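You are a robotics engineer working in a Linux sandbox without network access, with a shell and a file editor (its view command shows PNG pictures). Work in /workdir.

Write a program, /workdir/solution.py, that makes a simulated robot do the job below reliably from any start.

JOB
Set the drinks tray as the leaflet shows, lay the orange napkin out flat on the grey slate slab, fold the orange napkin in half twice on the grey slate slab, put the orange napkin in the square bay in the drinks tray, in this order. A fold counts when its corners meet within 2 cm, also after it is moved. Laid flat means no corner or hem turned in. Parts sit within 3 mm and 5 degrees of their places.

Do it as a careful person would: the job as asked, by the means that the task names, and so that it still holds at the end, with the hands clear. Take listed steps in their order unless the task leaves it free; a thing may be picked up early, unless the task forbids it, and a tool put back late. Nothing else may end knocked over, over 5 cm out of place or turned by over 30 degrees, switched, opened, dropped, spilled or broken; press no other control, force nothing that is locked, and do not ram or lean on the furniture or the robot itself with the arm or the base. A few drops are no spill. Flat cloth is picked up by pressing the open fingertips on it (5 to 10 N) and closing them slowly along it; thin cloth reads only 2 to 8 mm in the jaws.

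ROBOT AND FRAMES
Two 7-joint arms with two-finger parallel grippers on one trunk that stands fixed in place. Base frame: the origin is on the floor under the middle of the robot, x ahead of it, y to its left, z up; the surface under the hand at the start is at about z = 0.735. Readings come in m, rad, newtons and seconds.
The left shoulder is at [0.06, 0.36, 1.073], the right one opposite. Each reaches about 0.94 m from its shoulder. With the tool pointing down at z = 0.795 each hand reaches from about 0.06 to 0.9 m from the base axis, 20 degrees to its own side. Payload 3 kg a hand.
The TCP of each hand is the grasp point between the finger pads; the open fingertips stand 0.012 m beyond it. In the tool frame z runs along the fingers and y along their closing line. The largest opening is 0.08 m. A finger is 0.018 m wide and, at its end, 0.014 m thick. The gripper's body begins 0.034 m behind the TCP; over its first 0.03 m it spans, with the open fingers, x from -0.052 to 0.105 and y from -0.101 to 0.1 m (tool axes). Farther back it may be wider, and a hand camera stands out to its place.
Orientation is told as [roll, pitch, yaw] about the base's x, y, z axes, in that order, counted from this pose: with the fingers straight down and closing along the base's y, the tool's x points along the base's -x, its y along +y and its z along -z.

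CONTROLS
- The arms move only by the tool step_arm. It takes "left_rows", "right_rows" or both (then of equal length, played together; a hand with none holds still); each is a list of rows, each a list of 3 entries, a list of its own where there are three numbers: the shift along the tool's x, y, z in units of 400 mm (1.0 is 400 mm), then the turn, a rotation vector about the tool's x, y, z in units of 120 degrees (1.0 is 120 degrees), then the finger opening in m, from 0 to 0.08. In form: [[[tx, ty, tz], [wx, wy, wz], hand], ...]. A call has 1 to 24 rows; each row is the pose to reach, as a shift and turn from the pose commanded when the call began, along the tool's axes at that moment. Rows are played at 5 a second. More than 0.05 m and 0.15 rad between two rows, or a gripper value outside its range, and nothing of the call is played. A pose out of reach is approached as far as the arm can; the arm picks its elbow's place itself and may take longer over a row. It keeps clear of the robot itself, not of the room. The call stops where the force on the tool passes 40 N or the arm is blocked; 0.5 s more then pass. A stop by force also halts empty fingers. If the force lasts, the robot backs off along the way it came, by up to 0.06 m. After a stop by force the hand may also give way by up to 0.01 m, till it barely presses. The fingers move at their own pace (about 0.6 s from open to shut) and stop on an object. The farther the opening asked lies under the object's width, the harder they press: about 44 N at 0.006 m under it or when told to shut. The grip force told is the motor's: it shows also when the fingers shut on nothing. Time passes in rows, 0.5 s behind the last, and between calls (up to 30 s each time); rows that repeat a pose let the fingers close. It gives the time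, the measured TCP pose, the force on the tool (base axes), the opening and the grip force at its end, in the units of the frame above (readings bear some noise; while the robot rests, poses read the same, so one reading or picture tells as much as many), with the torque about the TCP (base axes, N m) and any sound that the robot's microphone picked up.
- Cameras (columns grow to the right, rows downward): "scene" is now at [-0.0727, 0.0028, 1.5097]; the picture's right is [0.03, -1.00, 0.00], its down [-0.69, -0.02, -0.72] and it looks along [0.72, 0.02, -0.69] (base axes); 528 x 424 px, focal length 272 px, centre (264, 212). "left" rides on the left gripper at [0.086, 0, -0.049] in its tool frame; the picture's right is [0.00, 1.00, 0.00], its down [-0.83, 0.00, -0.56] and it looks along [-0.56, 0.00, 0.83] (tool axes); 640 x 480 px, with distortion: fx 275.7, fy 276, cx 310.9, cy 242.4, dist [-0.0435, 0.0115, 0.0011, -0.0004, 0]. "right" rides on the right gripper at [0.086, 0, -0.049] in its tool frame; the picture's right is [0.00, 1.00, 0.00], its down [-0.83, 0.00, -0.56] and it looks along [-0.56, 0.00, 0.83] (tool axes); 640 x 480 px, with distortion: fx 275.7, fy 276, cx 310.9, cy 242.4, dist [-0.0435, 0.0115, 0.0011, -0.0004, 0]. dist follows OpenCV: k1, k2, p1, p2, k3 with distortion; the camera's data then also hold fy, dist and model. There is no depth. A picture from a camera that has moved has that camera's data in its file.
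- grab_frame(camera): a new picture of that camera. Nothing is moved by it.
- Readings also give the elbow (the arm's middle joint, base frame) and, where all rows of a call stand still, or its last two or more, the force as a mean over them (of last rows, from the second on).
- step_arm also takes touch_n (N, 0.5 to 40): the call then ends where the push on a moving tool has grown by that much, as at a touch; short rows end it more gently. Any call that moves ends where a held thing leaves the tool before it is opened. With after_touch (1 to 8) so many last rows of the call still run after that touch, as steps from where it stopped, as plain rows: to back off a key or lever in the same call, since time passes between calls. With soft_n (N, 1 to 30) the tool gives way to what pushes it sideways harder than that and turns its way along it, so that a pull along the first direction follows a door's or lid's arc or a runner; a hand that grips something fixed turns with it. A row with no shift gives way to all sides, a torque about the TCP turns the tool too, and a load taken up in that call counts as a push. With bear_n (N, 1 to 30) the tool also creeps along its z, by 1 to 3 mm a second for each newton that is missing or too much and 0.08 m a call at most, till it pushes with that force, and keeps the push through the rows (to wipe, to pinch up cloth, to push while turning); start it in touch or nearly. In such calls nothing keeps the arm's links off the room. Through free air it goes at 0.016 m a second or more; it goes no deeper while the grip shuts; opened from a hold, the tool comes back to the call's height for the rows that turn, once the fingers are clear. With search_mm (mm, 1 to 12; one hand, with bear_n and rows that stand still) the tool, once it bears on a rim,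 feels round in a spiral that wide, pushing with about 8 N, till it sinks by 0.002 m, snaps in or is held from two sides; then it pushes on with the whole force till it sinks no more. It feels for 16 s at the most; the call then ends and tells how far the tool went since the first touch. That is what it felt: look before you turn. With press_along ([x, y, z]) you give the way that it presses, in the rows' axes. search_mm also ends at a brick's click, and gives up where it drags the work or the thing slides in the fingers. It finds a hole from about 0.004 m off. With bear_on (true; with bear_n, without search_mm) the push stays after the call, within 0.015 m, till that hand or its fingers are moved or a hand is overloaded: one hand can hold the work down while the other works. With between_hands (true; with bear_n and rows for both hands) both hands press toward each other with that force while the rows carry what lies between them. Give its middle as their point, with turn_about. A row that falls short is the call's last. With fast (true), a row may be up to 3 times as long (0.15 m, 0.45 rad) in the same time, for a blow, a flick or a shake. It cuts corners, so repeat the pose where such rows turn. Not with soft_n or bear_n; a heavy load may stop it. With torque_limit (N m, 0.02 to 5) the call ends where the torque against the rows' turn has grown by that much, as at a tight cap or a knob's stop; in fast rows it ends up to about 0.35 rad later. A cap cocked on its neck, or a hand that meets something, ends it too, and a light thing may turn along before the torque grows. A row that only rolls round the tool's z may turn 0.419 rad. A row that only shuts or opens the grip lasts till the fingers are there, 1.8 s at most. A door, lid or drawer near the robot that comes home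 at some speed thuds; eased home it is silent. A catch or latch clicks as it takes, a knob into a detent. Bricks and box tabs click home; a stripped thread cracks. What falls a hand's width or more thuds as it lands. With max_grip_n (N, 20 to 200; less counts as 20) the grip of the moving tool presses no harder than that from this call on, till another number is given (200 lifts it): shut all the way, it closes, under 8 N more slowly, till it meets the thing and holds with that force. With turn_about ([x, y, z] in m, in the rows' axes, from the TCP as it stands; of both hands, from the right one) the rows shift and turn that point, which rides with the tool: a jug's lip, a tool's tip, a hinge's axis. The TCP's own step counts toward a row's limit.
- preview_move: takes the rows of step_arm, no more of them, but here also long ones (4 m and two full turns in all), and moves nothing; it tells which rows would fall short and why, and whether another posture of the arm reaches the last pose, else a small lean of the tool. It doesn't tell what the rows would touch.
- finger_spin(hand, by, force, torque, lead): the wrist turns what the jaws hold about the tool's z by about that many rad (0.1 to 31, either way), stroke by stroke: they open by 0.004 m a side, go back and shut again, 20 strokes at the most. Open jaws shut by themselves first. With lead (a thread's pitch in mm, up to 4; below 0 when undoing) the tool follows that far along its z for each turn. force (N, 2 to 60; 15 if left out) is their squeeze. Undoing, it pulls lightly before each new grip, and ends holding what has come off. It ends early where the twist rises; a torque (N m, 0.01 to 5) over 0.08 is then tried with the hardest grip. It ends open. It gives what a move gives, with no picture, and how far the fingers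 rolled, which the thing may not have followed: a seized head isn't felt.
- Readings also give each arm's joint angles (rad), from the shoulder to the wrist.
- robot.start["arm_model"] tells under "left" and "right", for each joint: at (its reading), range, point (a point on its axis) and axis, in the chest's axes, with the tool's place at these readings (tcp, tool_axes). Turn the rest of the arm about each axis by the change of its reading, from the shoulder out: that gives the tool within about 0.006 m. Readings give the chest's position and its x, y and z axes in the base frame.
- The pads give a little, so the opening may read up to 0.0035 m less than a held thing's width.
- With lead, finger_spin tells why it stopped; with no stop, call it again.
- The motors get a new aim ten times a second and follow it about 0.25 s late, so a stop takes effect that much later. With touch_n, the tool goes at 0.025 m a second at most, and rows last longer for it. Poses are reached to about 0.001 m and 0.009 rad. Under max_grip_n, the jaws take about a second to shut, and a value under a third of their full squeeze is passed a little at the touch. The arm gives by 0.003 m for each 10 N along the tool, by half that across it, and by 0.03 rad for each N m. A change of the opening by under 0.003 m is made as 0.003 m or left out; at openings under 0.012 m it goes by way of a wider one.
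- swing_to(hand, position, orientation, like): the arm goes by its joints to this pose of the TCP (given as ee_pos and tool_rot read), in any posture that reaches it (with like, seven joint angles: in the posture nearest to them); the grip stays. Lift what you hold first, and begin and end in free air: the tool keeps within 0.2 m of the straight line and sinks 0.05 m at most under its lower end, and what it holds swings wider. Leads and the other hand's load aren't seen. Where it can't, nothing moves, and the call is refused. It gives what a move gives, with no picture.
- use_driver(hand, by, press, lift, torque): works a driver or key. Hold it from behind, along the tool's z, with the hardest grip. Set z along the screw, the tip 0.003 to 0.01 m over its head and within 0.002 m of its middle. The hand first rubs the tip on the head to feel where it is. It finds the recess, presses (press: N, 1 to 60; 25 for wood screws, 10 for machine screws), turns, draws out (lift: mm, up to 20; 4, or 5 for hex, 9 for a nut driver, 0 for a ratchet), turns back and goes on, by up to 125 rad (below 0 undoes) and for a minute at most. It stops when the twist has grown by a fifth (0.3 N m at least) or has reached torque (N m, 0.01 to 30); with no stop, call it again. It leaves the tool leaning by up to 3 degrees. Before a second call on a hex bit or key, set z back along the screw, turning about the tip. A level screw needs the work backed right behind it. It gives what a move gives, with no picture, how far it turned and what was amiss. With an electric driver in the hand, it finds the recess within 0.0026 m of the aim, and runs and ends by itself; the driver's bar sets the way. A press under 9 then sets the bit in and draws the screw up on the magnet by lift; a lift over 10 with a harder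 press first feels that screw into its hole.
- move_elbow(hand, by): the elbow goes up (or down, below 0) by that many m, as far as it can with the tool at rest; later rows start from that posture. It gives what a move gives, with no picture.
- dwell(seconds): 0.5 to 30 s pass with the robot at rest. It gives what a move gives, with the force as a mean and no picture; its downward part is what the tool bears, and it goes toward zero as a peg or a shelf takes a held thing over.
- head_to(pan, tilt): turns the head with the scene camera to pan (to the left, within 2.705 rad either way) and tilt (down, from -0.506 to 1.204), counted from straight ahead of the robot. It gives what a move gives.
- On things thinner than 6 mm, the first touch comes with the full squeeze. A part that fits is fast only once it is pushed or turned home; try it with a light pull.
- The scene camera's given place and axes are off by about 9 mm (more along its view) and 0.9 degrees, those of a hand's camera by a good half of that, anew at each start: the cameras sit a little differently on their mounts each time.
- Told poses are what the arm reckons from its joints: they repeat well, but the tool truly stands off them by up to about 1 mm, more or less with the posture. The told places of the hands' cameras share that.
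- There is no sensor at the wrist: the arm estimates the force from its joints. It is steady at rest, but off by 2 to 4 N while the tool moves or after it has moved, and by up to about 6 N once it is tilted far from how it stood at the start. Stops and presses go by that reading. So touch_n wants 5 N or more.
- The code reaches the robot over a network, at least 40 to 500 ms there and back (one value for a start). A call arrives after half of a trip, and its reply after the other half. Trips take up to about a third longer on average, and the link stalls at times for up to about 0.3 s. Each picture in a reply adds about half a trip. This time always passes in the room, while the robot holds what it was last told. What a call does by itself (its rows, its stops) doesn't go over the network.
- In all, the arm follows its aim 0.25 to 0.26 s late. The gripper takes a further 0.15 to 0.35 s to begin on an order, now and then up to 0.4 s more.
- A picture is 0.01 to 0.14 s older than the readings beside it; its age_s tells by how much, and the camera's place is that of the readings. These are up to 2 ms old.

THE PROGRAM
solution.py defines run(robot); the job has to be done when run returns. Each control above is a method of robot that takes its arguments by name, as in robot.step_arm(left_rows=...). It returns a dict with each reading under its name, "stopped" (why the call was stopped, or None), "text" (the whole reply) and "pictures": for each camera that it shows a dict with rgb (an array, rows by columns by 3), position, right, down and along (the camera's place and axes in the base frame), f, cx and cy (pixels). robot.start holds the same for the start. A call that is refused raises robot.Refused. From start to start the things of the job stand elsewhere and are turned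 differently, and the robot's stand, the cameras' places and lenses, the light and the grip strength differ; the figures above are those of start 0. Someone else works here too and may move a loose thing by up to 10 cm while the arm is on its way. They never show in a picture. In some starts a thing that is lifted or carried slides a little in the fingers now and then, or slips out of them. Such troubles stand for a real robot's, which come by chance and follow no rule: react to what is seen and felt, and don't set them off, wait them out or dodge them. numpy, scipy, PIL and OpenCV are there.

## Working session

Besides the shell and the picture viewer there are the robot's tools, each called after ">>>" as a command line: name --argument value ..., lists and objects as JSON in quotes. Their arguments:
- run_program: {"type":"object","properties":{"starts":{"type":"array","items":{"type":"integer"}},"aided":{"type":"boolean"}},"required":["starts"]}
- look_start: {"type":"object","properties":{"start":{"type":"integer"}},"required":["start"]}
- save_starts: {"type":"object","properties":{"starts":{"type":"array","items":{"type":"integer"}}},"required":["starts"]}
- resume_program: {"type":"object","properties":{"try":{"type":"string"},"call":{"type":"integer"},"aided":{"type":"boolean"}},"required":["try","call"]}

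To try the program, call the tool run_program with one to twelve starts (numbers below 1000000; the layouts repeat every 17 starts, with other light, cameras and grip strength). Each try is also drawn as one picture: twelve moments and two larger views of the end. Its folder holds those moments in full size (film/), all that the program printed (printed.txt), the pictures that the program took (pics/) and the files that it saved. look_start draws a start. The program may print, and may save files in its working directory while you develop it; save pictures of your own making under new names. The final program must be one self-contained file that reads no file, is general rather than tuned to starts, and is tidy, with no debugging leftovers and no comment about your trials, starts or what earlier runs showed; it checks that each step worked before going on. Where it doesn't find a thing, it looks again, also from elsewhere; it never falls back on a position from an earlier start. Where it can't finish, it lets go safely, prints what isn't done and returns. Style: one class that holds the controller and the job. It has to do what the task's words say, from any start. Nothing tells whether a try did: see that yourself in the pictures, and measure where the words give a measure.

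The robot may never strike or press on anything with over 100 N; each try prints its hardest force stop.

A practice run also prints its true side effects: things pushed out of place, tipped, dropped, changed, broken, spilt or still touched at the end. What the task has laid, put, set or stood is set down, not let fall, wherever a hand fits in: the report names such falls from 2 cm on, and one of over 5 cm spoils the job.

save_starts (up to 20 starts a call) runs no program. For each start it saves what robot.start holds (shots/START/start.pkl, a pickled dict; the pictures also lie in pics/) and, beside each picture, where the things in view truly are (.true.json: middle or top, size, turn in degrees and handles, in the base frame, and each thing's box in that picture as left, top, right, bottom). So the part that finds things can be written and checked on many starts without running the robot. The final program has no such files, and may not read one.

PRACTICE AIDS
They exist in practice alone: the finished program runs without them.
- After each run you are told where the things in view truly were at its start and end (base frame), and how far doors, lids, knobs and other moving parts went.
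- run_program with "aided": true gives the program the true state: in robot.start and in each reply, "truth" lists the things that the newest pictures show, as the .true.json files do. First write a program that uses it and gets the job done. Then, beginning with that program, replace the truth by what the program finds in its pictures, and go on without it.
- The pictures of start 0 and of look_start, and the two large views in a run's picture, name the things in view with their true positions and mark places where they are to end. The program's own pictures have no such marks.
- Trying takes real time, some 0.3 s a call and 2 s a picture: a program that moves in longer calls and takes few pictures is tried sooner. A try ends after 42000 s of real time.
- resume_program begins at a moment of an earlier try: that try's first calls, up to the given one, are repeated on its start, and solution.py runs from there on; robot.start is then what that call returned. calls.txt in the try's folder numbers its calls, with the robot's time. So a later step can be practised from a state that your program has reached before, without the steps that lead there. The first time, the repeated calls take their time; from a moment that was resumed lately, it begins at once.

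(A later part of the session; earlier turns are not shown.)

View /workdir/v/a.png

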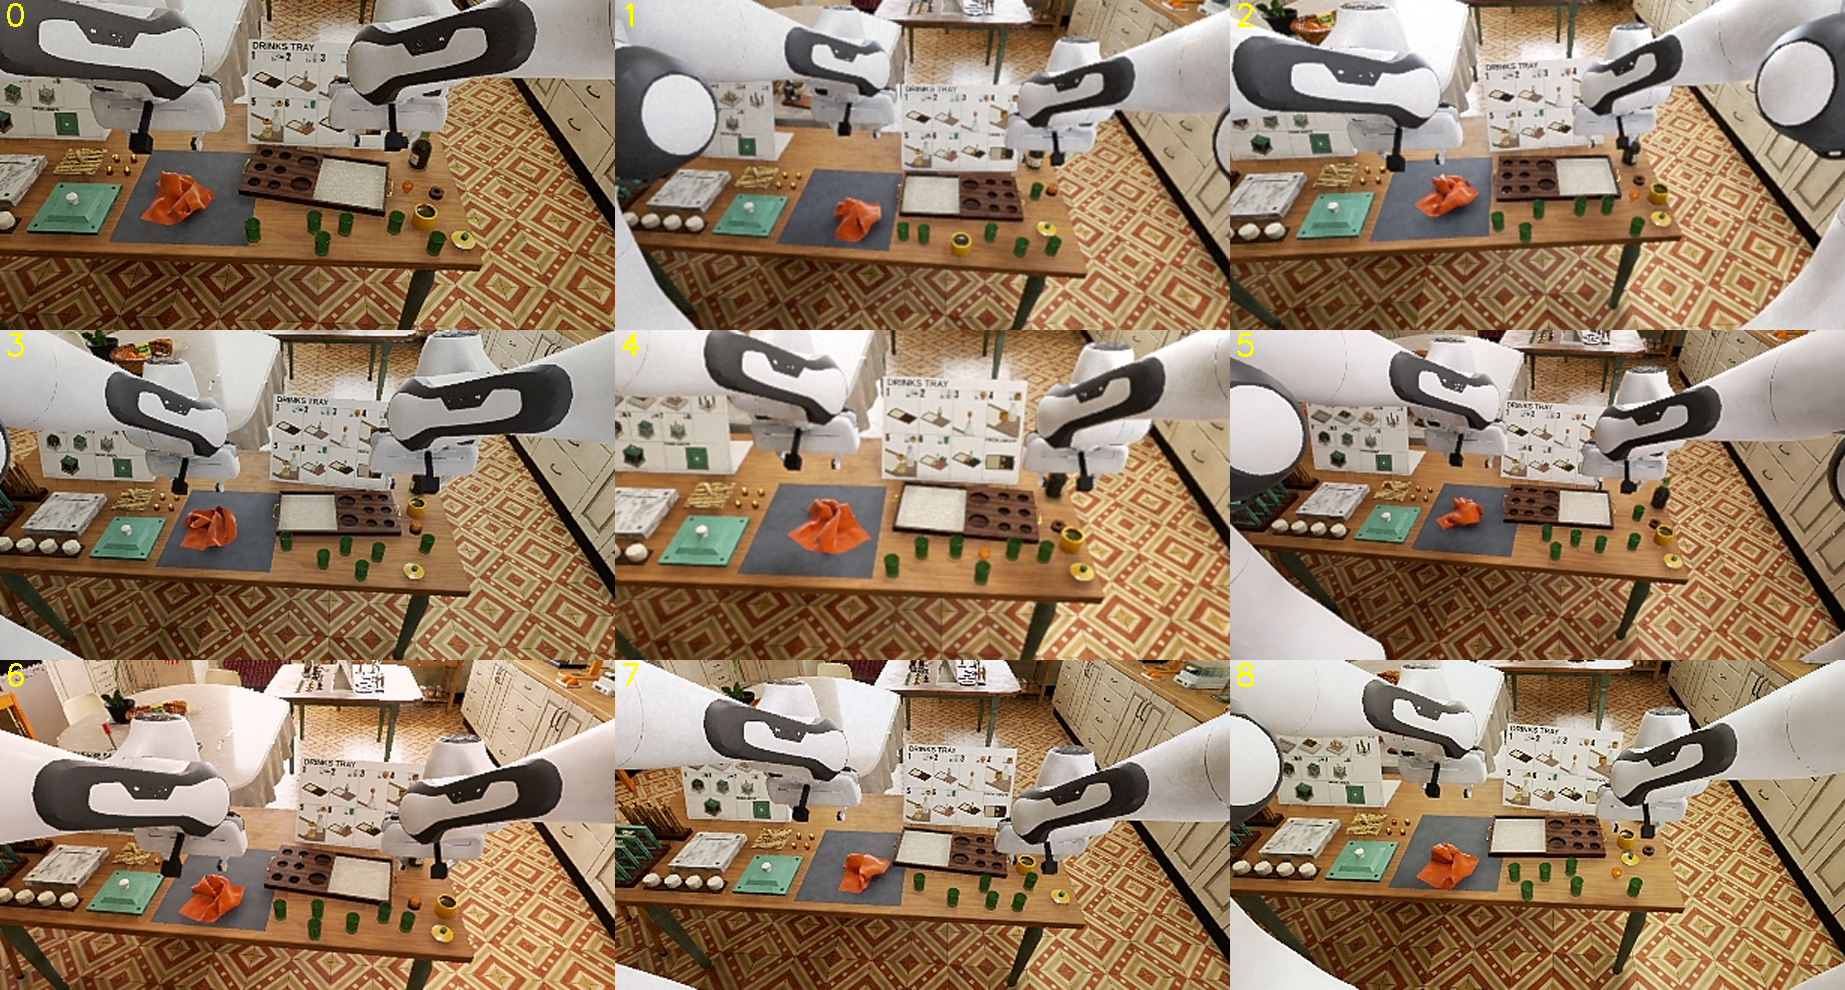

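View /workdir/v/b.png

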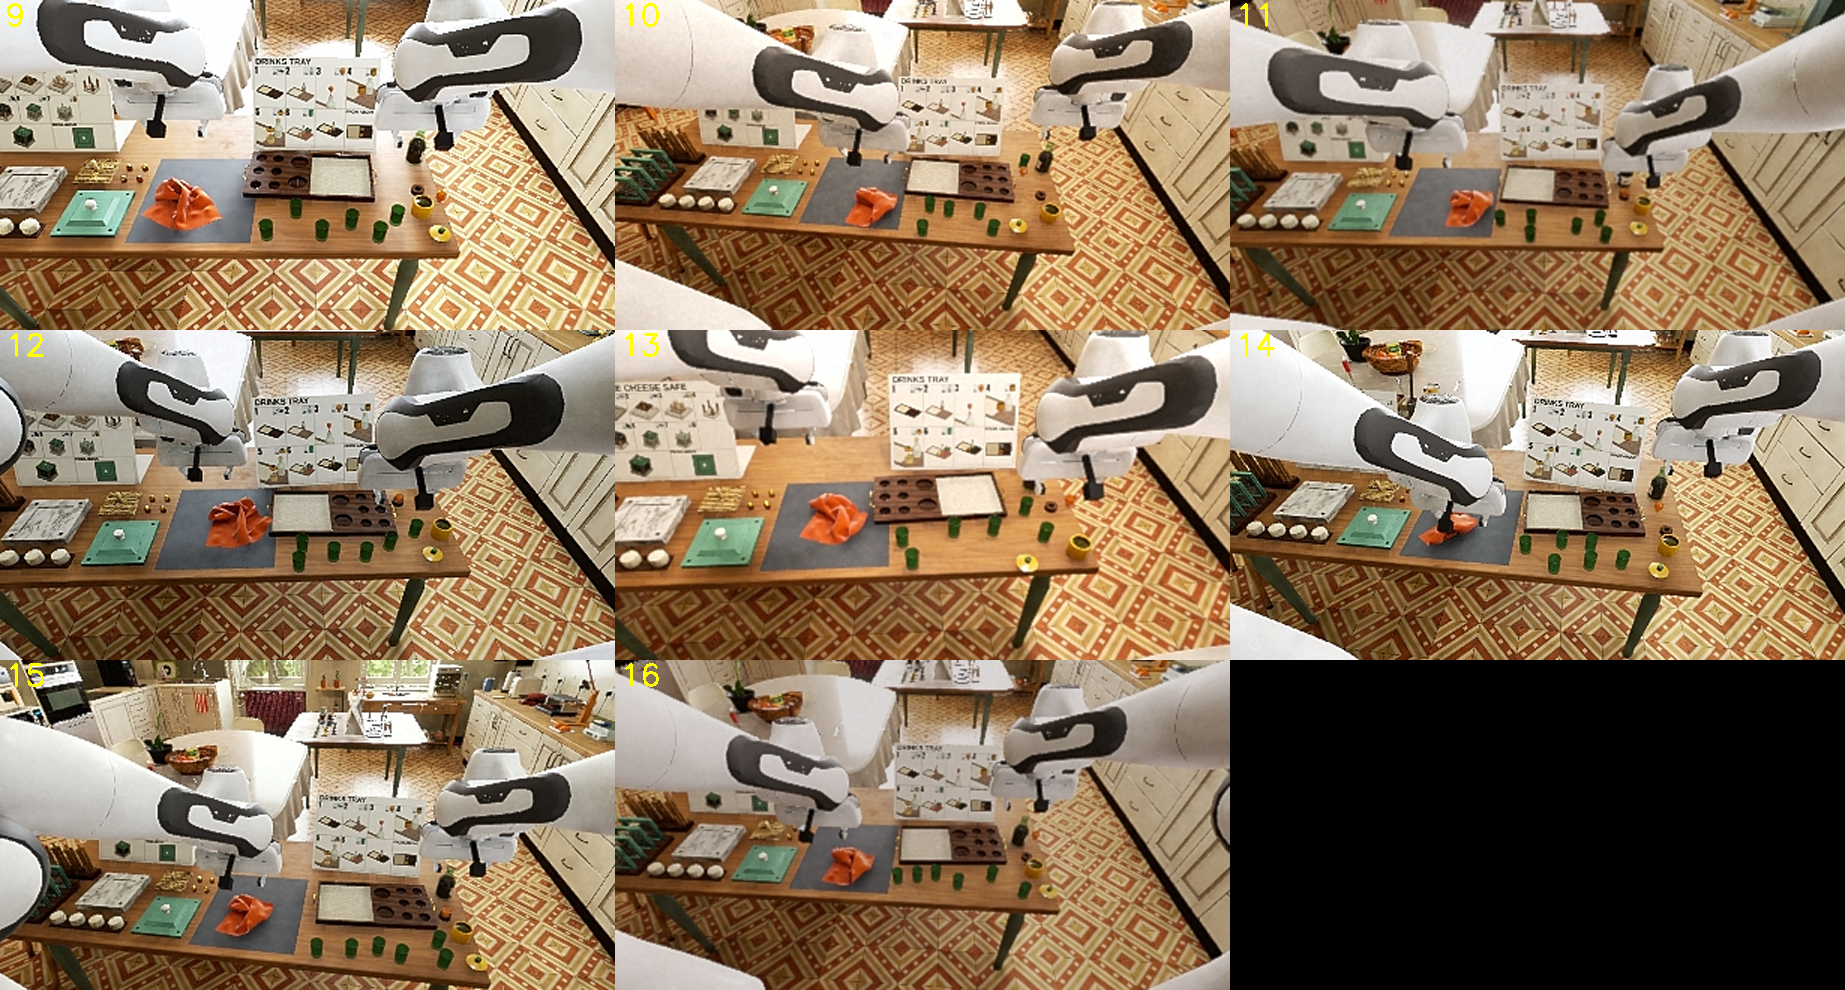

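```bash
cd /workdir && cat > lsall.py <<'E'
import json,sys,pickle
def things(s):
    seen={}
    for c in ['scene','left','right']:
        for t in json.load(open(f'shots/{s}/pics/000_{c}.true.json'))['things']:
            t.pop('box',None)
            seen.setdefault(json.dumps(t),t)
    return list(seen.values())
if __name__=='__main__':
  for s in map(int,sys.argv[1:]):
    T=things(s)
    o=f'{s}: '
    for t in T:
        n=t['name'].split()[-1] if 'bay' not in t['name'] else 'bay'
        if n in('bay','cap'): continue
        c=t.get('centre',t.get('top'))
        o+=f"{n[:4] if n!='glass' else 'g'}({c[0]:.2f},{c[1]:.2f}"+(f",{t['yaw']:.0f}" if n in('tray','slab','leaflet') else '')+') '
    print(o)
E
python3 lsall.py $(seq 0 16)
```

```text
0: tray(0.78,-0.02,80) deca(0.86,-0.31) stop(0.74,-0.26) g(0.53,-0.03) g(0.57,0.13) g(0.59,-0.09) g(0.60,-0.01) g(0.54,-0.30) g(0.61,-0.21) pot(0.63,-0.29) lid(0.57,-0.37) napk(0.70,0.34) slab(0.72,0.31,0) ring(0.74,-0.34) 
1: tray(0.78,-0.06,-89) deca(0.97,-0.33) stop(0.83,-0.37) g(0.59,0.11) g(0.59,0.05) g(0.61,-0.15) g(0.57,-0.32) g(0.81,-0.31) g(0.56,-0.23) pot(0.56,-0.06) lid(0.66,-0.32) napk(0.67,0.26) slab(0.72,0.31,0) ring(0.83,-0.37) 
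2: tray(0.77,-0.12,89) deca(0.83,-0.38) stop(0.66,-0.35) g(0.52,-0.01) g(0.61,-0.05) g(0.61,-0.17) g(0.57,0.07) g(0.61,-0.26) g(0.53,-0.32) pot(0.65,-0.42) lid(0.57,-0.41) napk(0.71,0.22) slab(0.72,0.26,0) ring(0.74,-0.39) leaf(1.03,-0.10,-87) 
3: tray(0.80,-0.04,-87) deca(0.93,-0.33) stop(0.74,-0.29) g(0.64,0.11) g(0.57,-0.01) g(0.61,-0.16) g(0.63,-0.07) g(0.54,-0.11) g(0.65,-0.31) pot(0.82,-0.30) lid(0.56,-0.26) napk(0.71,0.37) slab(0.72,0.31,0) roof(0.65,0.60) 
4: tray(0.79,-0.09,-95) deca(0.88,-0.35) stop(0.61,-0.13) g(0.56,0.10) g(0.62,0.03) g(0.63,-0.06) g(0.55,-0.12) g(0.62,-0.28) g(0.63,-0.20) pot(0.67,-0.36) lid(0.58,-0.37) napk(0.73,0.29) slab(0.72,0.31,0) ring(0.74,-0.34) 
5: tray(0.80,0.00,90) deca(0.84,-0.37) stop(0.93,-0.28) g(0.56,0.00) g(0.63,0.04) g(0.77,-0.28) g(0.62,-0.06) g(0.60,-0.14) g(0.62,-0.25) pot(0.66,-0.35) lid(0.57,-0.37) napk(0.71,0.34) slab(0.72,0.31,0) ring(0.74,-0.34) 
6: tray(0.78,0.03,84) deca(0.87,-0.25) stop(0.68,-0.23) g(0.60,0.16) g(0.54,0.06) g(0.61,0.06) g(0.57,-0.04) g(0.61,-0.13) g(0.59,-0.19) pot(0.66,-0.31) lid(0.57,-0.29) napk(0.66,0.37) ring(0.68,-0.23) 
7: tray(0.80,-0.06,-95) deca(0.81,-0.42) stop(0.84,-0.35) g(0.63,-0.17) g(0.65,-0.31) g(0.62,0.04) g(0.56,-0.06) g(0.56,-0.18) g(0.56,-0.26) pot(0.72,-0.31) lid(0.60,-0.40) napk(0.69,0.23) ring(0.74,-0.39) roof(0.65,0.55) 
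8: tray(0.79,0.00,-88) deca(0.91,-0.34) stop(0.62,-0.22) g(0.60,0.10) g(0.63,-0.08) g(0.53,0.05) g(0.56,-0.26) g(0.55,-0.09) g(0.60,0.00) pot(0.77,-0.27) lid(0.69,-0.27) napk(0.65,0.31) slab(0.72,0.31,0) ring(0.74,-0.34) 
9: tray(0.80,-0.02,87) deca(0.88,-0.36) stop(0.70,-0.40) g(0.56,0.10) g(0.64,0.02) g(0.56,-0.05) g(0.60,-0.13) g(0.61,-0.25) g(0.55,-0.20) pot(0.65,-0.33) lid(0.57,-0.37) napk(0.69,0.37) slab(0.72,0.31,0) ring(0.74,-0.34) 
10: tray(0.80,-0.05,-91) deca(0.89,-0.37) stop(0.85,-0.29) g(0.64,0.05) g(0.62,-0.01) g(0.53,0.07) g(0.62,-0.12) g(0.55,-0.15) g(0.91,-0.30) pot(0.64,-0.35) lid(0.59,-0.24) napk(0.64,0.25) slab(0.72,0.31,0) ring(0.74,-0.34) 
11: tray(0.79,-0.07,-94) deca(0.81,-0.33) stop(0.73,-0.32) g(0.60,0.12) g(0.61,0.02) g(0.53,0.02) g(0.57,-0.13) g(0.53,-0.22) g(0.60,-0.21) pot(0.67,-0.37) lid(0.58,-0.34) napk(0.69,0.24) slab(0.72,0.31,0) ring(0.73,-0.32) 
12: tray(0.76,-0.13,-91) deca(0.91,-0.43) stop(0.81,-0.37) g(0.60,-0.03) g(0.54,-0.02) g(0.57,-0.12) g(0.56,-0.21) g(0.61,-0.29) g(0.66,-0.38) pot(0.65,-0.46) lid(0.57,-0.41) napk(0.73,0.17) slab(0.72,0.21,0) roof(0.65,0.50) 
13: tray(0.80,-0.10,92) deca(0.84,-0.41) stop(0.75,-0.50) g(0.54,-0.02) g(0.65,-0.25) g(0.62,0.01) g(0.65,-0.14) g(0.72,-0.36) g(0.61,-0.38) pot(0.56,-0.46) lid(0.53,-0.32) napk(0.73,0.20) slab(0.72,0.21,0) roof(0.65,0.50) 
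14: tray(0.79,-0.07,-86) deca(0.92,-0.33) stop(0.84,-0.33) g(0.60,0.10) g(0.64,-0.01) g(0.54,0.01) g(0.63,-0.09) g(0.58,-0.18) g(0.56,-0.09) pot(0.66,-0.33) lid(0.57,-0.29) napk(0.68,0.36) slab(0.72,0.31,0) ring(0.74,-0.34) 
15: tray(0.78,-0.10,-87) deca(0.86,-0.35) stop(0.75,-0.33) g(0.55,0.08) g(0.62,-0.28) g(0.56,-0.02) g(0.58,-0.10) g(0.56,-0.17) g(0.56,-0.29) pot(0.67,-0.36) lid(0.57,-0.38) napk(0.69,0.33) slab(0.72,0.31,0) ring(0.75,-0.33) 
16: tray(0.79,-0.06,-86) deca(0.81,-0.32) stop(0.85,-0.39) g(0.59,0.12) g(0.61,0.05) g(0.62,-0.01) g(0.58,-0.09) g(0.62,-0.20) g(0.56,-0.30) pot(0.66,-0.35) lid(0.58,-0.38) napk(0.67,0.30) slab(0.72,0.31,0) ring(0.74,-0.34) roof(0.65,0.60) 
```

>>> look_start --start 1

```text
time_s: 0.0
left_ee_pos: [0.661, 0.2234, 1.0528]
left_tool_rot: [0.0, 0.0, 0.0]
left_ft_force: [0.0, 0.0, 0.0]
left_wrist_torque: [0.0, 0.0, 0.0]
left_width: 0.0799
left_grasp_force: 0.0
left_joint angles: [0.15, 0.22, 0.079, 1.829, -0.019, 1.093, 0.236]
left_elbow: [0.2068, 0.3308, 1.3629]
right_ee_pos: [0.6449, -0.2404, 1.011]
right_tool_rot: [-0.001, 0.0, 0.0]
right_ft_force: [0.0, 0.0, 0.0]
right_wrist_torque: [0.0, 0.0, 0.0]
right_width: 0.0799
right_grasp_force: 0.1
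right_joint angles: [0.122, 0.206, 0.084, 1.962, -0.023, 0.974, 0.216]
right_elbow: [0.2031, -0.335, 1.366]
chest position: [0.0, -0.0, 1.0729]
chest axes: [[1.0, 0.0, 0.0], [0.0, 1.0, 0.0], [0.0, 0.0, 1.0]]
head pan, tilt: [0.079, 0.756]
pictures: runs/002_start1/pics/000_scene.png, runs/002_start1/pics/000_right.png, runs/002_start1/pics/000_left.png
```

```bash
cd /workdir && ls . runs runs/*
```

```text
.:
lsall.py
pics
runs
shots
start0
v

runs:
002_start1

runs/002_start1:
pics
```

View /workdir/runs/002_start1/pics/000_right.png

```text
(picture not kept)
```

```bash
cd /workdir && mkdir -p dev && cat > dev/base0.py <<'E'
import numpy as np, cv2, pickle, json, time
from scipy.spatial.transform import Rotation as Rot
R0=np.diag([-1.,1.,-1.])
def ori(yaw=0,pitch=0,roll=0):
    return Rot.from_euler('xyz',[roll,pitch,yaw]).as_matrix()@R0
class B:
    def __init__(s,robot):
        s.r=robot; s.st=dict(robot.start); s.w={h:min(0.08,s.st[h+'_width']) for h in('left','right')}
        s.n=0
    def upd(s,rep):
        s.st.update(rep); return rep
    def pose(s,h):
        r=s.st[h+'_tool_rot']
        return np.array(s.st[h+'_ee_pos']),ori(r[2],r[1],r[0])
    def go(s,h,p=None,R=None,w=None,step=0.04,**kw):
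        p0,Ra=s.pose(h)
        p=p0 if p is None else np.array(p,float); R=Ra if R is None else R
        if w is not None: s.w[h]=w
        while True:
            p0,Ra=s.pose(h)
            d=Ra.T@(p-p0); rv=Rot.from_matrix(Ra.T@R).as_rotvec()
            n=max(1,int(np.ceil(max(np.linalg.norm(d)/step,np.linalg.norm(rv)/0.13))))
            rows=[[list(d*i/n/0.4),list(rv*i/n/np.radians(120)),s.w[h]] for i in range(1,min(n,24)+1)]
            rep=s.upd(s.r.step_arm(**{h+'_rows':rows},**kw))
            if n<=24 or rep['stopped']: return rep
    def snap(s,c,name=None):
        rep=s.r.grab_frame(camera=c)
        s.n+=1
        pickle.dump(dict(pic=rep['pictures'][c],truth=rep.get('truth'),st={k:v for k,v in s.st.items() if k not in('pictures',)}),open(f'{name or s.n}.pkl','wb'))
        return rep
E
cat dev/base0.py > solution.py; cat >> solution.py <<'E'
def run(robot):
    import os,sys
    print(os.getcwd(),sys.version)
    b=B(robot)
    print(robot.start.get('truth'))
    t=time.time()
    rep=b.go('left',[0.5,0.5,1.08])
    print(time.time()-t,rep['text'],rep.keys(),rep['pictures'].keys())
    for i,(y,z) in enumerate([(0.07,0.97),(-0.13,0.97),(-0.13,0.87),(0.07,0.87)]):
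        t=time.time()
        rep=b.go('right',[0.90,y,z],ori(0,-0.55))
        print(time.time()-t,rep['text'])
        t=time.time()
        rep=b.snap('right',f'leaf{i}')
        print(time.time()-t,rep['text'],rep.keys())
    b.go('right',[0.75,-0.31,0.95],ori(0,-0.55))
    b.go('right',[0.79,-0.31,0.86],ori(0,-0.55)); b.snap('right','dec')
    b.go('right',[0.72,-0.30,0.86],ori(0,0)); b.snap('right','stop')
    b.go('right',[0.56,-0.33,0.86],ori(0,0)); b.snap('right','pot')
    b.go('right',[0.46,-0.33,0.86],ori(0,-0.6))
    b.go('right',[0.48,-0.33,0.80],ori(0,-0.7)); b.snap('right','pot2')
    b.go('right',[0.48,-0.33,0.90],ori(0,0))
    b.go('right',[0.76,0.0,0.90],ori(0,0.2)); b.snap('right','tray')
    b.go('right',[0.76,0.08,0.83],ori(0,0.2)); b.snap('right','tray2')
    print(robot.preview_move(right_rows=[[[-1,0,0],[0,0,0],0.08]]))
E
```

```text
(no output)
```

>>> run_program --starts '[0]' --aided true

```text
start 0: the program ran to its end; ended at 32 s after 25 calls; force stops 0; side effects: none; picture: runs/003_start0/film.png
truly, at the start (base frame, m): walnut drinks tray middle [0.782, -0.018, 0.746], turned 80.0 degrees; walnut wine decanter middle [0.858, -0.311, 0.799], turned -165.0 degrees; amber glass stopper middle [0.745, -0.262, 0.753], turned -100.0 degrees; green liqueur glass middle [0.532, -0.031, 0.762], turned 97.0 degrees; green liqueur glass middle [0.566, 0.134, 0.762], turned 172.0 degrees; green liqueur glass middle [0.595, -0.088, 0.762], turned -99.0 degrees; green liqueur glass middle [0.598, -0.011, 0.762], turned 92.0 degrees; green liqueur glass middle [0.544, -0.296, 0.762], turned -6.0 degrees; green liqueur glass middle [0.606, -0.21, 0.762], turned -73.0 degrees; yellow olive pot middle [0.63, -0.286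, 0.759], turned 2.0 degrees; yellow pot lid middle [0.574, -0.374, 0.75], turned -114.0 degrees; orange napkin middle [0.7, 0.343, 0.751], its own corners [[0.73, 0.403, 0.736], [0.717, 0.276, 0.736], [0.732, 0.311, 0.766], [0.619, 0.429, 0.736]], 31% lying open; grey slate slab top [0.72, 0.313, 0.735], turned 0.0 degrees; square bay in the drinks tray top [0.765, -0.111, 0.743], turned 80.0 degrees; wooden stopper ring middle [0.738, -0.342, 0.743], turned -90.0 degrees
truly, at the end (base frame, m): walnut drinks tray middle [0.782, -0.018, 0.746], turned 80.0 degrees; walnut wine decanter middle [0.858, -0.311, 0.799], turned -165.0 degrees; amber glass stopper middle [0.745, -0.262, 0.753], turned -100.0 degrees; green liqueur glass middle [0.532, -0.031, 0.762], turned 97.0 degrees; green liqueur glass middle [0.566, 0.134, 0.762], turned 172.0 degrees; green liqueur glass middle [0.595, -0.088, 0.762], turned -99.0 degrees; green liqueur glass middle [0.598, -0.011, 0.762], turned 92.0 degrees; green liqueur glass middle [0.606, -0.21, 0.762], turned -73.0 degrees; yellow olive pot middle [0.63, -0.286, 0.759], turned 2.0 degrees; orange napkin middle [0.7, 0.343, 0.751], its own corners [[0.73, 0.403, 0.736], [0.717, 0.276, 0.736], [0.732, 0.311, 0.766], [0.619, 0.429, 0.736]], 31% lying open; grey slate slab top [0.72, 0.313, 0.735], turned 0.0 degrees; square bay in the drinks tray top [0.765, -0.111, 0.743], turned 80.0 degrees; leaflet middle [1.031, -0.016, 0.868], turned -91.0 degrees; wooden stopper ring middle [0.738, -0.342, 0.743], turned -90.0 degrees; green roof middle [0.645, 0.597, 0.759], turned -90.0 degrees; small round cheese middle [0.58, 0.742, 0.756], turned 120.0 degrees
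here)', 'truth': [{'name': 'walnut drinks tray', 'centre': [0.782, -0.018, 0.746], 'size': [0.39, 0.204, 0.022], 'yaw': 80.0, 'tilt': 0, 'foot_top_z': [0.735, 0.757]}, {'name': 'walnut wine decanter', 'centre': [0.858, -0.311, 0.799], 'size': [0.056, 0.056, 0.128], 'yaw': -165.0, 'tilt': 0, 'foot_top_z': [0.735, 0.863]}, {'name': 'amber glass stopper', 'centre': [0.745, -0.262, 0.753], 'size': [0.03, 0.029, 0.037], 'yaw': -100.0, 'tilt': 0, 'foot_top_z': [0.735, 0.772]}, {'name': 'green liqueur glass', 'centre': [0.532, -0.031, 0.762], 'size': [0.038, 0.038, 0.054], 'yaw': 97.0, 'tilt': 0, 'foot_top_z': [0.735, 0.789]}, {'name': 'green liqueur glass', 'centre': [0.566, 0.134, 0.762], 'size': [0.038, 0.038, 0.054], 'yaw': 172.0, 'tilt': 0, 'foot_top_z': [0.735, 0.789]}, {'name': 'green liqueur glass', 'centre': [0.595, -0.088, 0.762], 'size': [0.038, 0.038, 0.054], 'yaw': -99.0, 'tilt': 0, 'foot_top_z': [0.735, 0.789]}, {'name': 'green liqueur glass', 'centre': [0.598, -0.011, 0.762], 'size': [0.038, 0.038, 0.054], 'yaw': 92.0, 'tilt': 0, 'foot_top_z': [0.735, 0.789]}, {'name': 'green liqueur glass', 'centre': [0.544, -0.296, 0.762], 'size': [0.038, 0.038, 0.054], 'yaw': -6.0, 'tilt': 0, 'foot_top_z': [0.735, 0.789]}, {'name': 'green liqueur glass', 'centre': [0.606, -0.21, 0.762], 'size': [0.038, 0.038, 0.054], 'yaw': -73.0, 'tilt': 0, 'foot_top_z': [0.735, 0.789]}, {'name': 'yellow olive pot', 'centre': [0.63, -0.286, 0.759], 'size': [0.056, 0.056, 0.048], 'yaw': 2.0, 'tilt': 0, 'foot_top_z': [0.735, 0.783]}, {'name': 'yellow pot lid', 'centre': [0.574, -0.374, 0.75], 'size': [0.056, 0.055, 0.031], 'yaw': -114.0, 'tilt': 0, 'foot_top_z': [0.735, 0.766]}, {'name': 'orange napkin', 'centre': [0.7, 0.343, 0.751], 'corners': [[0.619, 0.429, 0.736], [0.621, 0.294, 0.761], [0.711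, 0.26, 0.742], [0.763, 0.407, 0.747]], 'top_z': 0.79, 'own_corners': [[0.73, 0.403, 0.736], [0.717, 0.276, 0.736], [0.732, 0.311, 0.766], [0.619, 0.429, 0.736]], 'lies_open': 0.31}, {'name': 'grey slate slab', 'top': [0.72, 0.313, 0.735], 'size': [0.36, 0.335], 'yaw': 0.0}, {'name': 'square bay in the drinks tray', 'top': [0.765, -0.111, 0.743], 'size': [0.182, 0.186], 'yaw': 80.0}, {'name': 'leaflet', 'centre': [1.031, -0.016, 0.868], 'size': [0.42, 0.193, 0.265], 'yaw': -91.0, 'tilt': 0, 'foot_top_z': [0.735, 1.0]}, {'name': 'wooden stopper ring', 'centre': [0.738, -0.342, 0.743], 'size': [0.038, 0.038, 0.016], 'yaw': -90.0, 'tilt': 0, 'foot_top_z': [0.735, 0.751]}], 'pictures': {}}
```

```bash
cd /workdir && ls -R runs/003_start0 | head -80; cut -c1-600 runs/003_start0/printed.txt | head -70; cat runs/003_start0/calls.txt | cut -c1-200 | head -12; tail -1 runs/003_start0/printed.txt | cut -c1-900
```

```text
runs/003_start0:
calls.txt
dec.pkl
film
film.png
leaf0.pkl
leaf1.pkl
leaf2.pkl
leaf3.pkl
pics
pot.pkl
pot2.pkl
printed.txt
solution.py
stop.pkl
tray.pkl
tray2.pkl

runs/003_start0/film:
00_0s.png
01_6s.png
02_6s.png
03_11s.png
04_11s.png
05_18s.png
06_18s.png
07_24s.png
08_24s.png
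09_31s.png
10_31s.png
11_32s.png

runs/003_start0/pics:
000_left.json
000_left.png
000_right.json
000_right.png
000_scene.json
000_scene.png
004_right.json
004_right.png
006_right.json
006_right.png
008_right.json
008_right.png
011_right.json
011_right.png
014_right.json
014_right.png
017_right.json
017_right.png
019_right.json
019_right.png
023_right.json
023_right.png
027_right.json
027_right.png
029_right.json
029_right.png
/workdir/runs/003_start0 3.13.15 (main, Aug  5 2026, 12:25:43) [GCC 15.3.0]
[{'name': 'walnut drinks tray', 'centre': [0.782, -0.018, 0.746], 'size': [0.39, 0.204, 0.022], 'yaw': 80.0, 'tilt': 0, 'foot_top_z': [0.735, 0.757]}, {'name': 'walnut wine decanter', 'centre': [0.858, -0.311, 0.799], 'size': [0.056, 0.056, 0.128], 'yaw': -165.0, 'tilt': 0, 'foot_top_z': [0.735, 0.863]}, {'name': 'amber glass stopper', 'centre': [0.745, -0.262, 0.753], 'size': [0.03, 0.029, 0.037], 'yaw': -100.0, 'tilt': 0, 'foot_top_z': [0.735, 0.772]}, {'name': 'green liqueur glass', 'centre': [0.532, -0.031, 0.762], 'size': [0.038, 0.038, 0.054], 'yaw': 97.0, 'tilt': 0, 'foot_top_z': [0.735
1.6639347076416016 time_s: 2.8
left_ee_pos: [0.5002, 0.4991, 1.0804]
left_tool_rot: [0.0, 0.0, 0.002]
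left_ft_force: [-0.1, -0.8, -0.8]
left_wrist_torque: [0.26, -0.04, -0.15]
left_width: 0.08
left_grasp_force: 0.1
left_joint angles: [-0.093, -0.271, -0.202, 2.335, -0.061, 1.07, -0.255]
left_elbow: [0.0522, 0.3762, 1.399]
right_ee_pos: [0.5447, -0.126, 1.0531]
right_tool_rot: [-0.001, 0.0, 0.0]
right_ft_force: [0.9, -1.2, 1.7]
right_wrist_torque: [0.1, 0.05, 0.04]
right_width: 0.08
right_grasp_force: 0.1
right_joint angles: [0.309, -0.009, 0.141, 2.128, 0.0, 1.025, 0.449]
right_elbow: [0.1309, -0.3249, 1.3898]
left joints allow a turn about the tool's z of: [3.491, -2.443]
chest position: [-0.0001, -0.0001, 1.0729]
chest axes: [[1.0, 0.0, 0.0], [0.0, 1.0, 0.0], [0.0, 0.0, 1.0]]
head pan, tilt: [0.03, 0.766] dict_keys(['stopped', 'text', 'time_s', 'left_ee_pos', 'left_tool_rot', 'left_ft_force', 'left_wrist_torque', 'left_width', 'left_grasp_force', 'left_joint angles', 'left_elbow', 'right_ee_pos', 'right_tool_rot', 'right_ft_force', 'right_wrist_torque', 'right_width', 'right_grasp_force', 'right_joint angles', 'right_elbow', "left joints allow a turn about the tool's z of", 'chest position', 'chest axes', 'head pan, tilt', 'truth', 'pictures']) dict_keys([])
2.1438028812408447 time_s: 6.0
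left_ee_pos: [0.5003, 0.4989, 1.0803]
left_tool_rot: [0.0, 0.0, 0.002]
left_ft_force: [0.7, -0.9, 0.2]
left_wrist_torque: [0.11, 0.14, -0.15]
left_width: 0.08
left_grasp_force: 0.0
left_joint angles: [-0.093, -0.269, -0.202, 2.337, -0.061, 1.07, -0.255]
left_elbow: [0.0522, 0.3762, 1.399]
right_ee_pos: [0.8432, 0.0387, 0.9829]
right_tool_rot: [0.002, -0.463, 0.002]
right_ft_force: [-0.7, -0.5, 0.0]
right_wrist_torque: [0.17, -0.04, 0.01]
right_width: 0.08
right_grasp_force: 0.1
right_joint angles: [0.508, 1.204, 0.0, 0.51, -0.255, 1.031, 0.595]
right_elbow: [0.3429, -0.202, 1.1091]
right hand out of reach, approached as far as the arm can: row 10 (row 10: the arm is stretched; short by 0.028 m and 0.035 rad)
right joints allow a turn about the tool's z of: [1.571, -4.189]
chest position: [-0.0001, -0.0001, 1.0729]
chest axes: [[1.0, 0.0, 0.0], [0.0, 1.0, 0.0], [0.0, 0.0, 1.0]]
head pan, tilt: [0.03, 0.766]
1.0590150356292725 taken dict_keys(['stopped', 'text', 'taken', 'truth', 'pictures'])
1.2708675861358643 time_s: 8.0
left_ee_pos: [0.5004, 0.499, 1.0802]
left_tool_rot: [0.0, 0.0, 0.002]
left_ft_force: [0.1, -1.5, 0.4]
left_wrist_torque: [0.22, -0.17, -0.06]
left_width: 0.08
left_grasp_force: 0.1
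left_joint angles: [-0.093, -0.269, -0.202, 2.337, -0.061, 1.07, -0.255]
left_elbow: [0.0522, 0.3762, 1.399]
right_ee_pos: [0.8994, -0.1302, 0.9704]
right_tool_rot: [0.0, -0.551, -0.005]
right_ft_force: [-1.1, 0.2, 1.0]
right_wrist_torque: [0.15, 0.06, -0.04]
right_width: 0.08
right_grasp_force: 0.0
right_joint angles: [0.279, 0.962, 0.005, 1.028, -0.257, 0.635, 0.452]
right_elbow: [0.3539, -0.2749, 1.186]
right joints allow a turn about the tool's z of: [1.92, -4.363]
chest position: [-0.0001, 0.0001, 1.0729]
chest axes: [[1.0, 0.0, 0.0], [0.0, 1.0, -0.0002], [0.0, 0.0002, 1.0]]
head pan, tilt: [0.03, 0.766]
0.738105058670044 taken dict_keys(['stopped', 'text', 'taken', 'truth', 'pictures'])
0.8594706058502197 time_s: 9.5
left_ee_pos: [0.5003, 0.499, 1.0803]
1 2.8 s step_arm
2 6.0 s step_arm
3 6.2 s grab_frame
4 8.0 s step_arm
5 8.2 s grab_frame
6 9.5 s step_arm
7 9.7 s grab_frame
8 11.2 s step_arm
9 11.3 s grab_frame
10 14.6 s step_arm
11 15.8 s step_arm
12 15.9 s grab_frame
{'stopped': None, 'text': 'right hand would fall short: row 1 (row 1: the arm is stretched; short by 0.399 m and 0.0 rad; no clear posture reaches the last pose from here)', 'right hand would fall short': 'row 1 (row 1: the arm is stretched; short by 0.399 m and 0.0 rad; no clear posture reaches the last pose from here)', 'truth': [{'name': 'walnut drinks tray', 'centre': [0.782, -0.018, 0.746], 'size': [0.39, 0.204, 0.022], 'yaw': 80.0, 'tilt': 0, 'foot_top_z': [0.735, 0.757]}, {'name': 'walnut wine decanter', 'centre': [0.858, -0.311, 0.799], 'size': [0.056, 0.056, 0.128], 'yaw': -165.0, 'tilt': 0, 'foot_top_z': [0.735, 0.863]}, {'name': 'amber glass stopper', 'centre': [0.745, -0.262, 0.753], 'size': [0.03, 0.029, 0.037], 'yaw': -100.0, 'tilt': 0, 'foot_top_z': [0.735, 0.772]}, {'name': 'green liqueur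 glass', 'centre': [0.532, -0.031, 0.762], 'size': [0.038, 0.038, 0.054], 'yaw': 97.0
```

```bash
cd /workdir && cat > dev/mont.py <<'E'
import sys,pickle,cv2,numpy as np
# usage: mont.py out cols scale [-r] files...
a=sys.argv[1:]; out=a[0]; cols=int(a[1]); sc=float(a[2]); fs=a[3:]
rot='-r' in fs; fs=[f for f in fs if f!='-r']
ims=[]
for f in fs:
    im=pickle.load(open(f,'rb'))['pic']['rgb'][:,:,::-1].copy() if f.endswith('.pkl') else cv2.imread(f)
    if rot: im=im[::-1,::-1].copy()
    im=cv2.resize(im,None,fx=sc,fy=sc,interpolation=cv2.INTER_CUBIC if sc>1 else cv2.INTER_AREA)
    lab='/'.join(f.replace('/pics','').split('/')[-2:])[:-4]
    cv2.putText(im,lab,(3,12),0,0.4,(0,0,0),3);cv2.putText(im,lab,(3,12),0,0.4,(0,255,255),1)
    ims.append(im)
H=max(i.shape[0] for i in ims);W=max(i.shape[1] for i in ims)
ims=[cv2.copyMakeBorder(i,0,H-i.shape[0],0,W-i.shape[1],0) for i in ims]
while len(ims)%cols: ims.append(ims[0]*0)
cv2.imwrite(out,np.vstack([np.hstack(ims[i:i+cols]) for i in range(0,len(ims),cols)]))
E
cd runs/003_start0; python3 ../../dev/mont.py ../../v/a.png 2 1.5 -r leaf0.pkl leaf1.pkl leaf3.pkl leaf2.pkl; python3 ../../dev/mont.py ../../v/b.png 3 1 -r dec.pkl stop.pkl pot.pkl pot2.pkl tray.pkl tray2.pkl
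```

```text
(no output)
```

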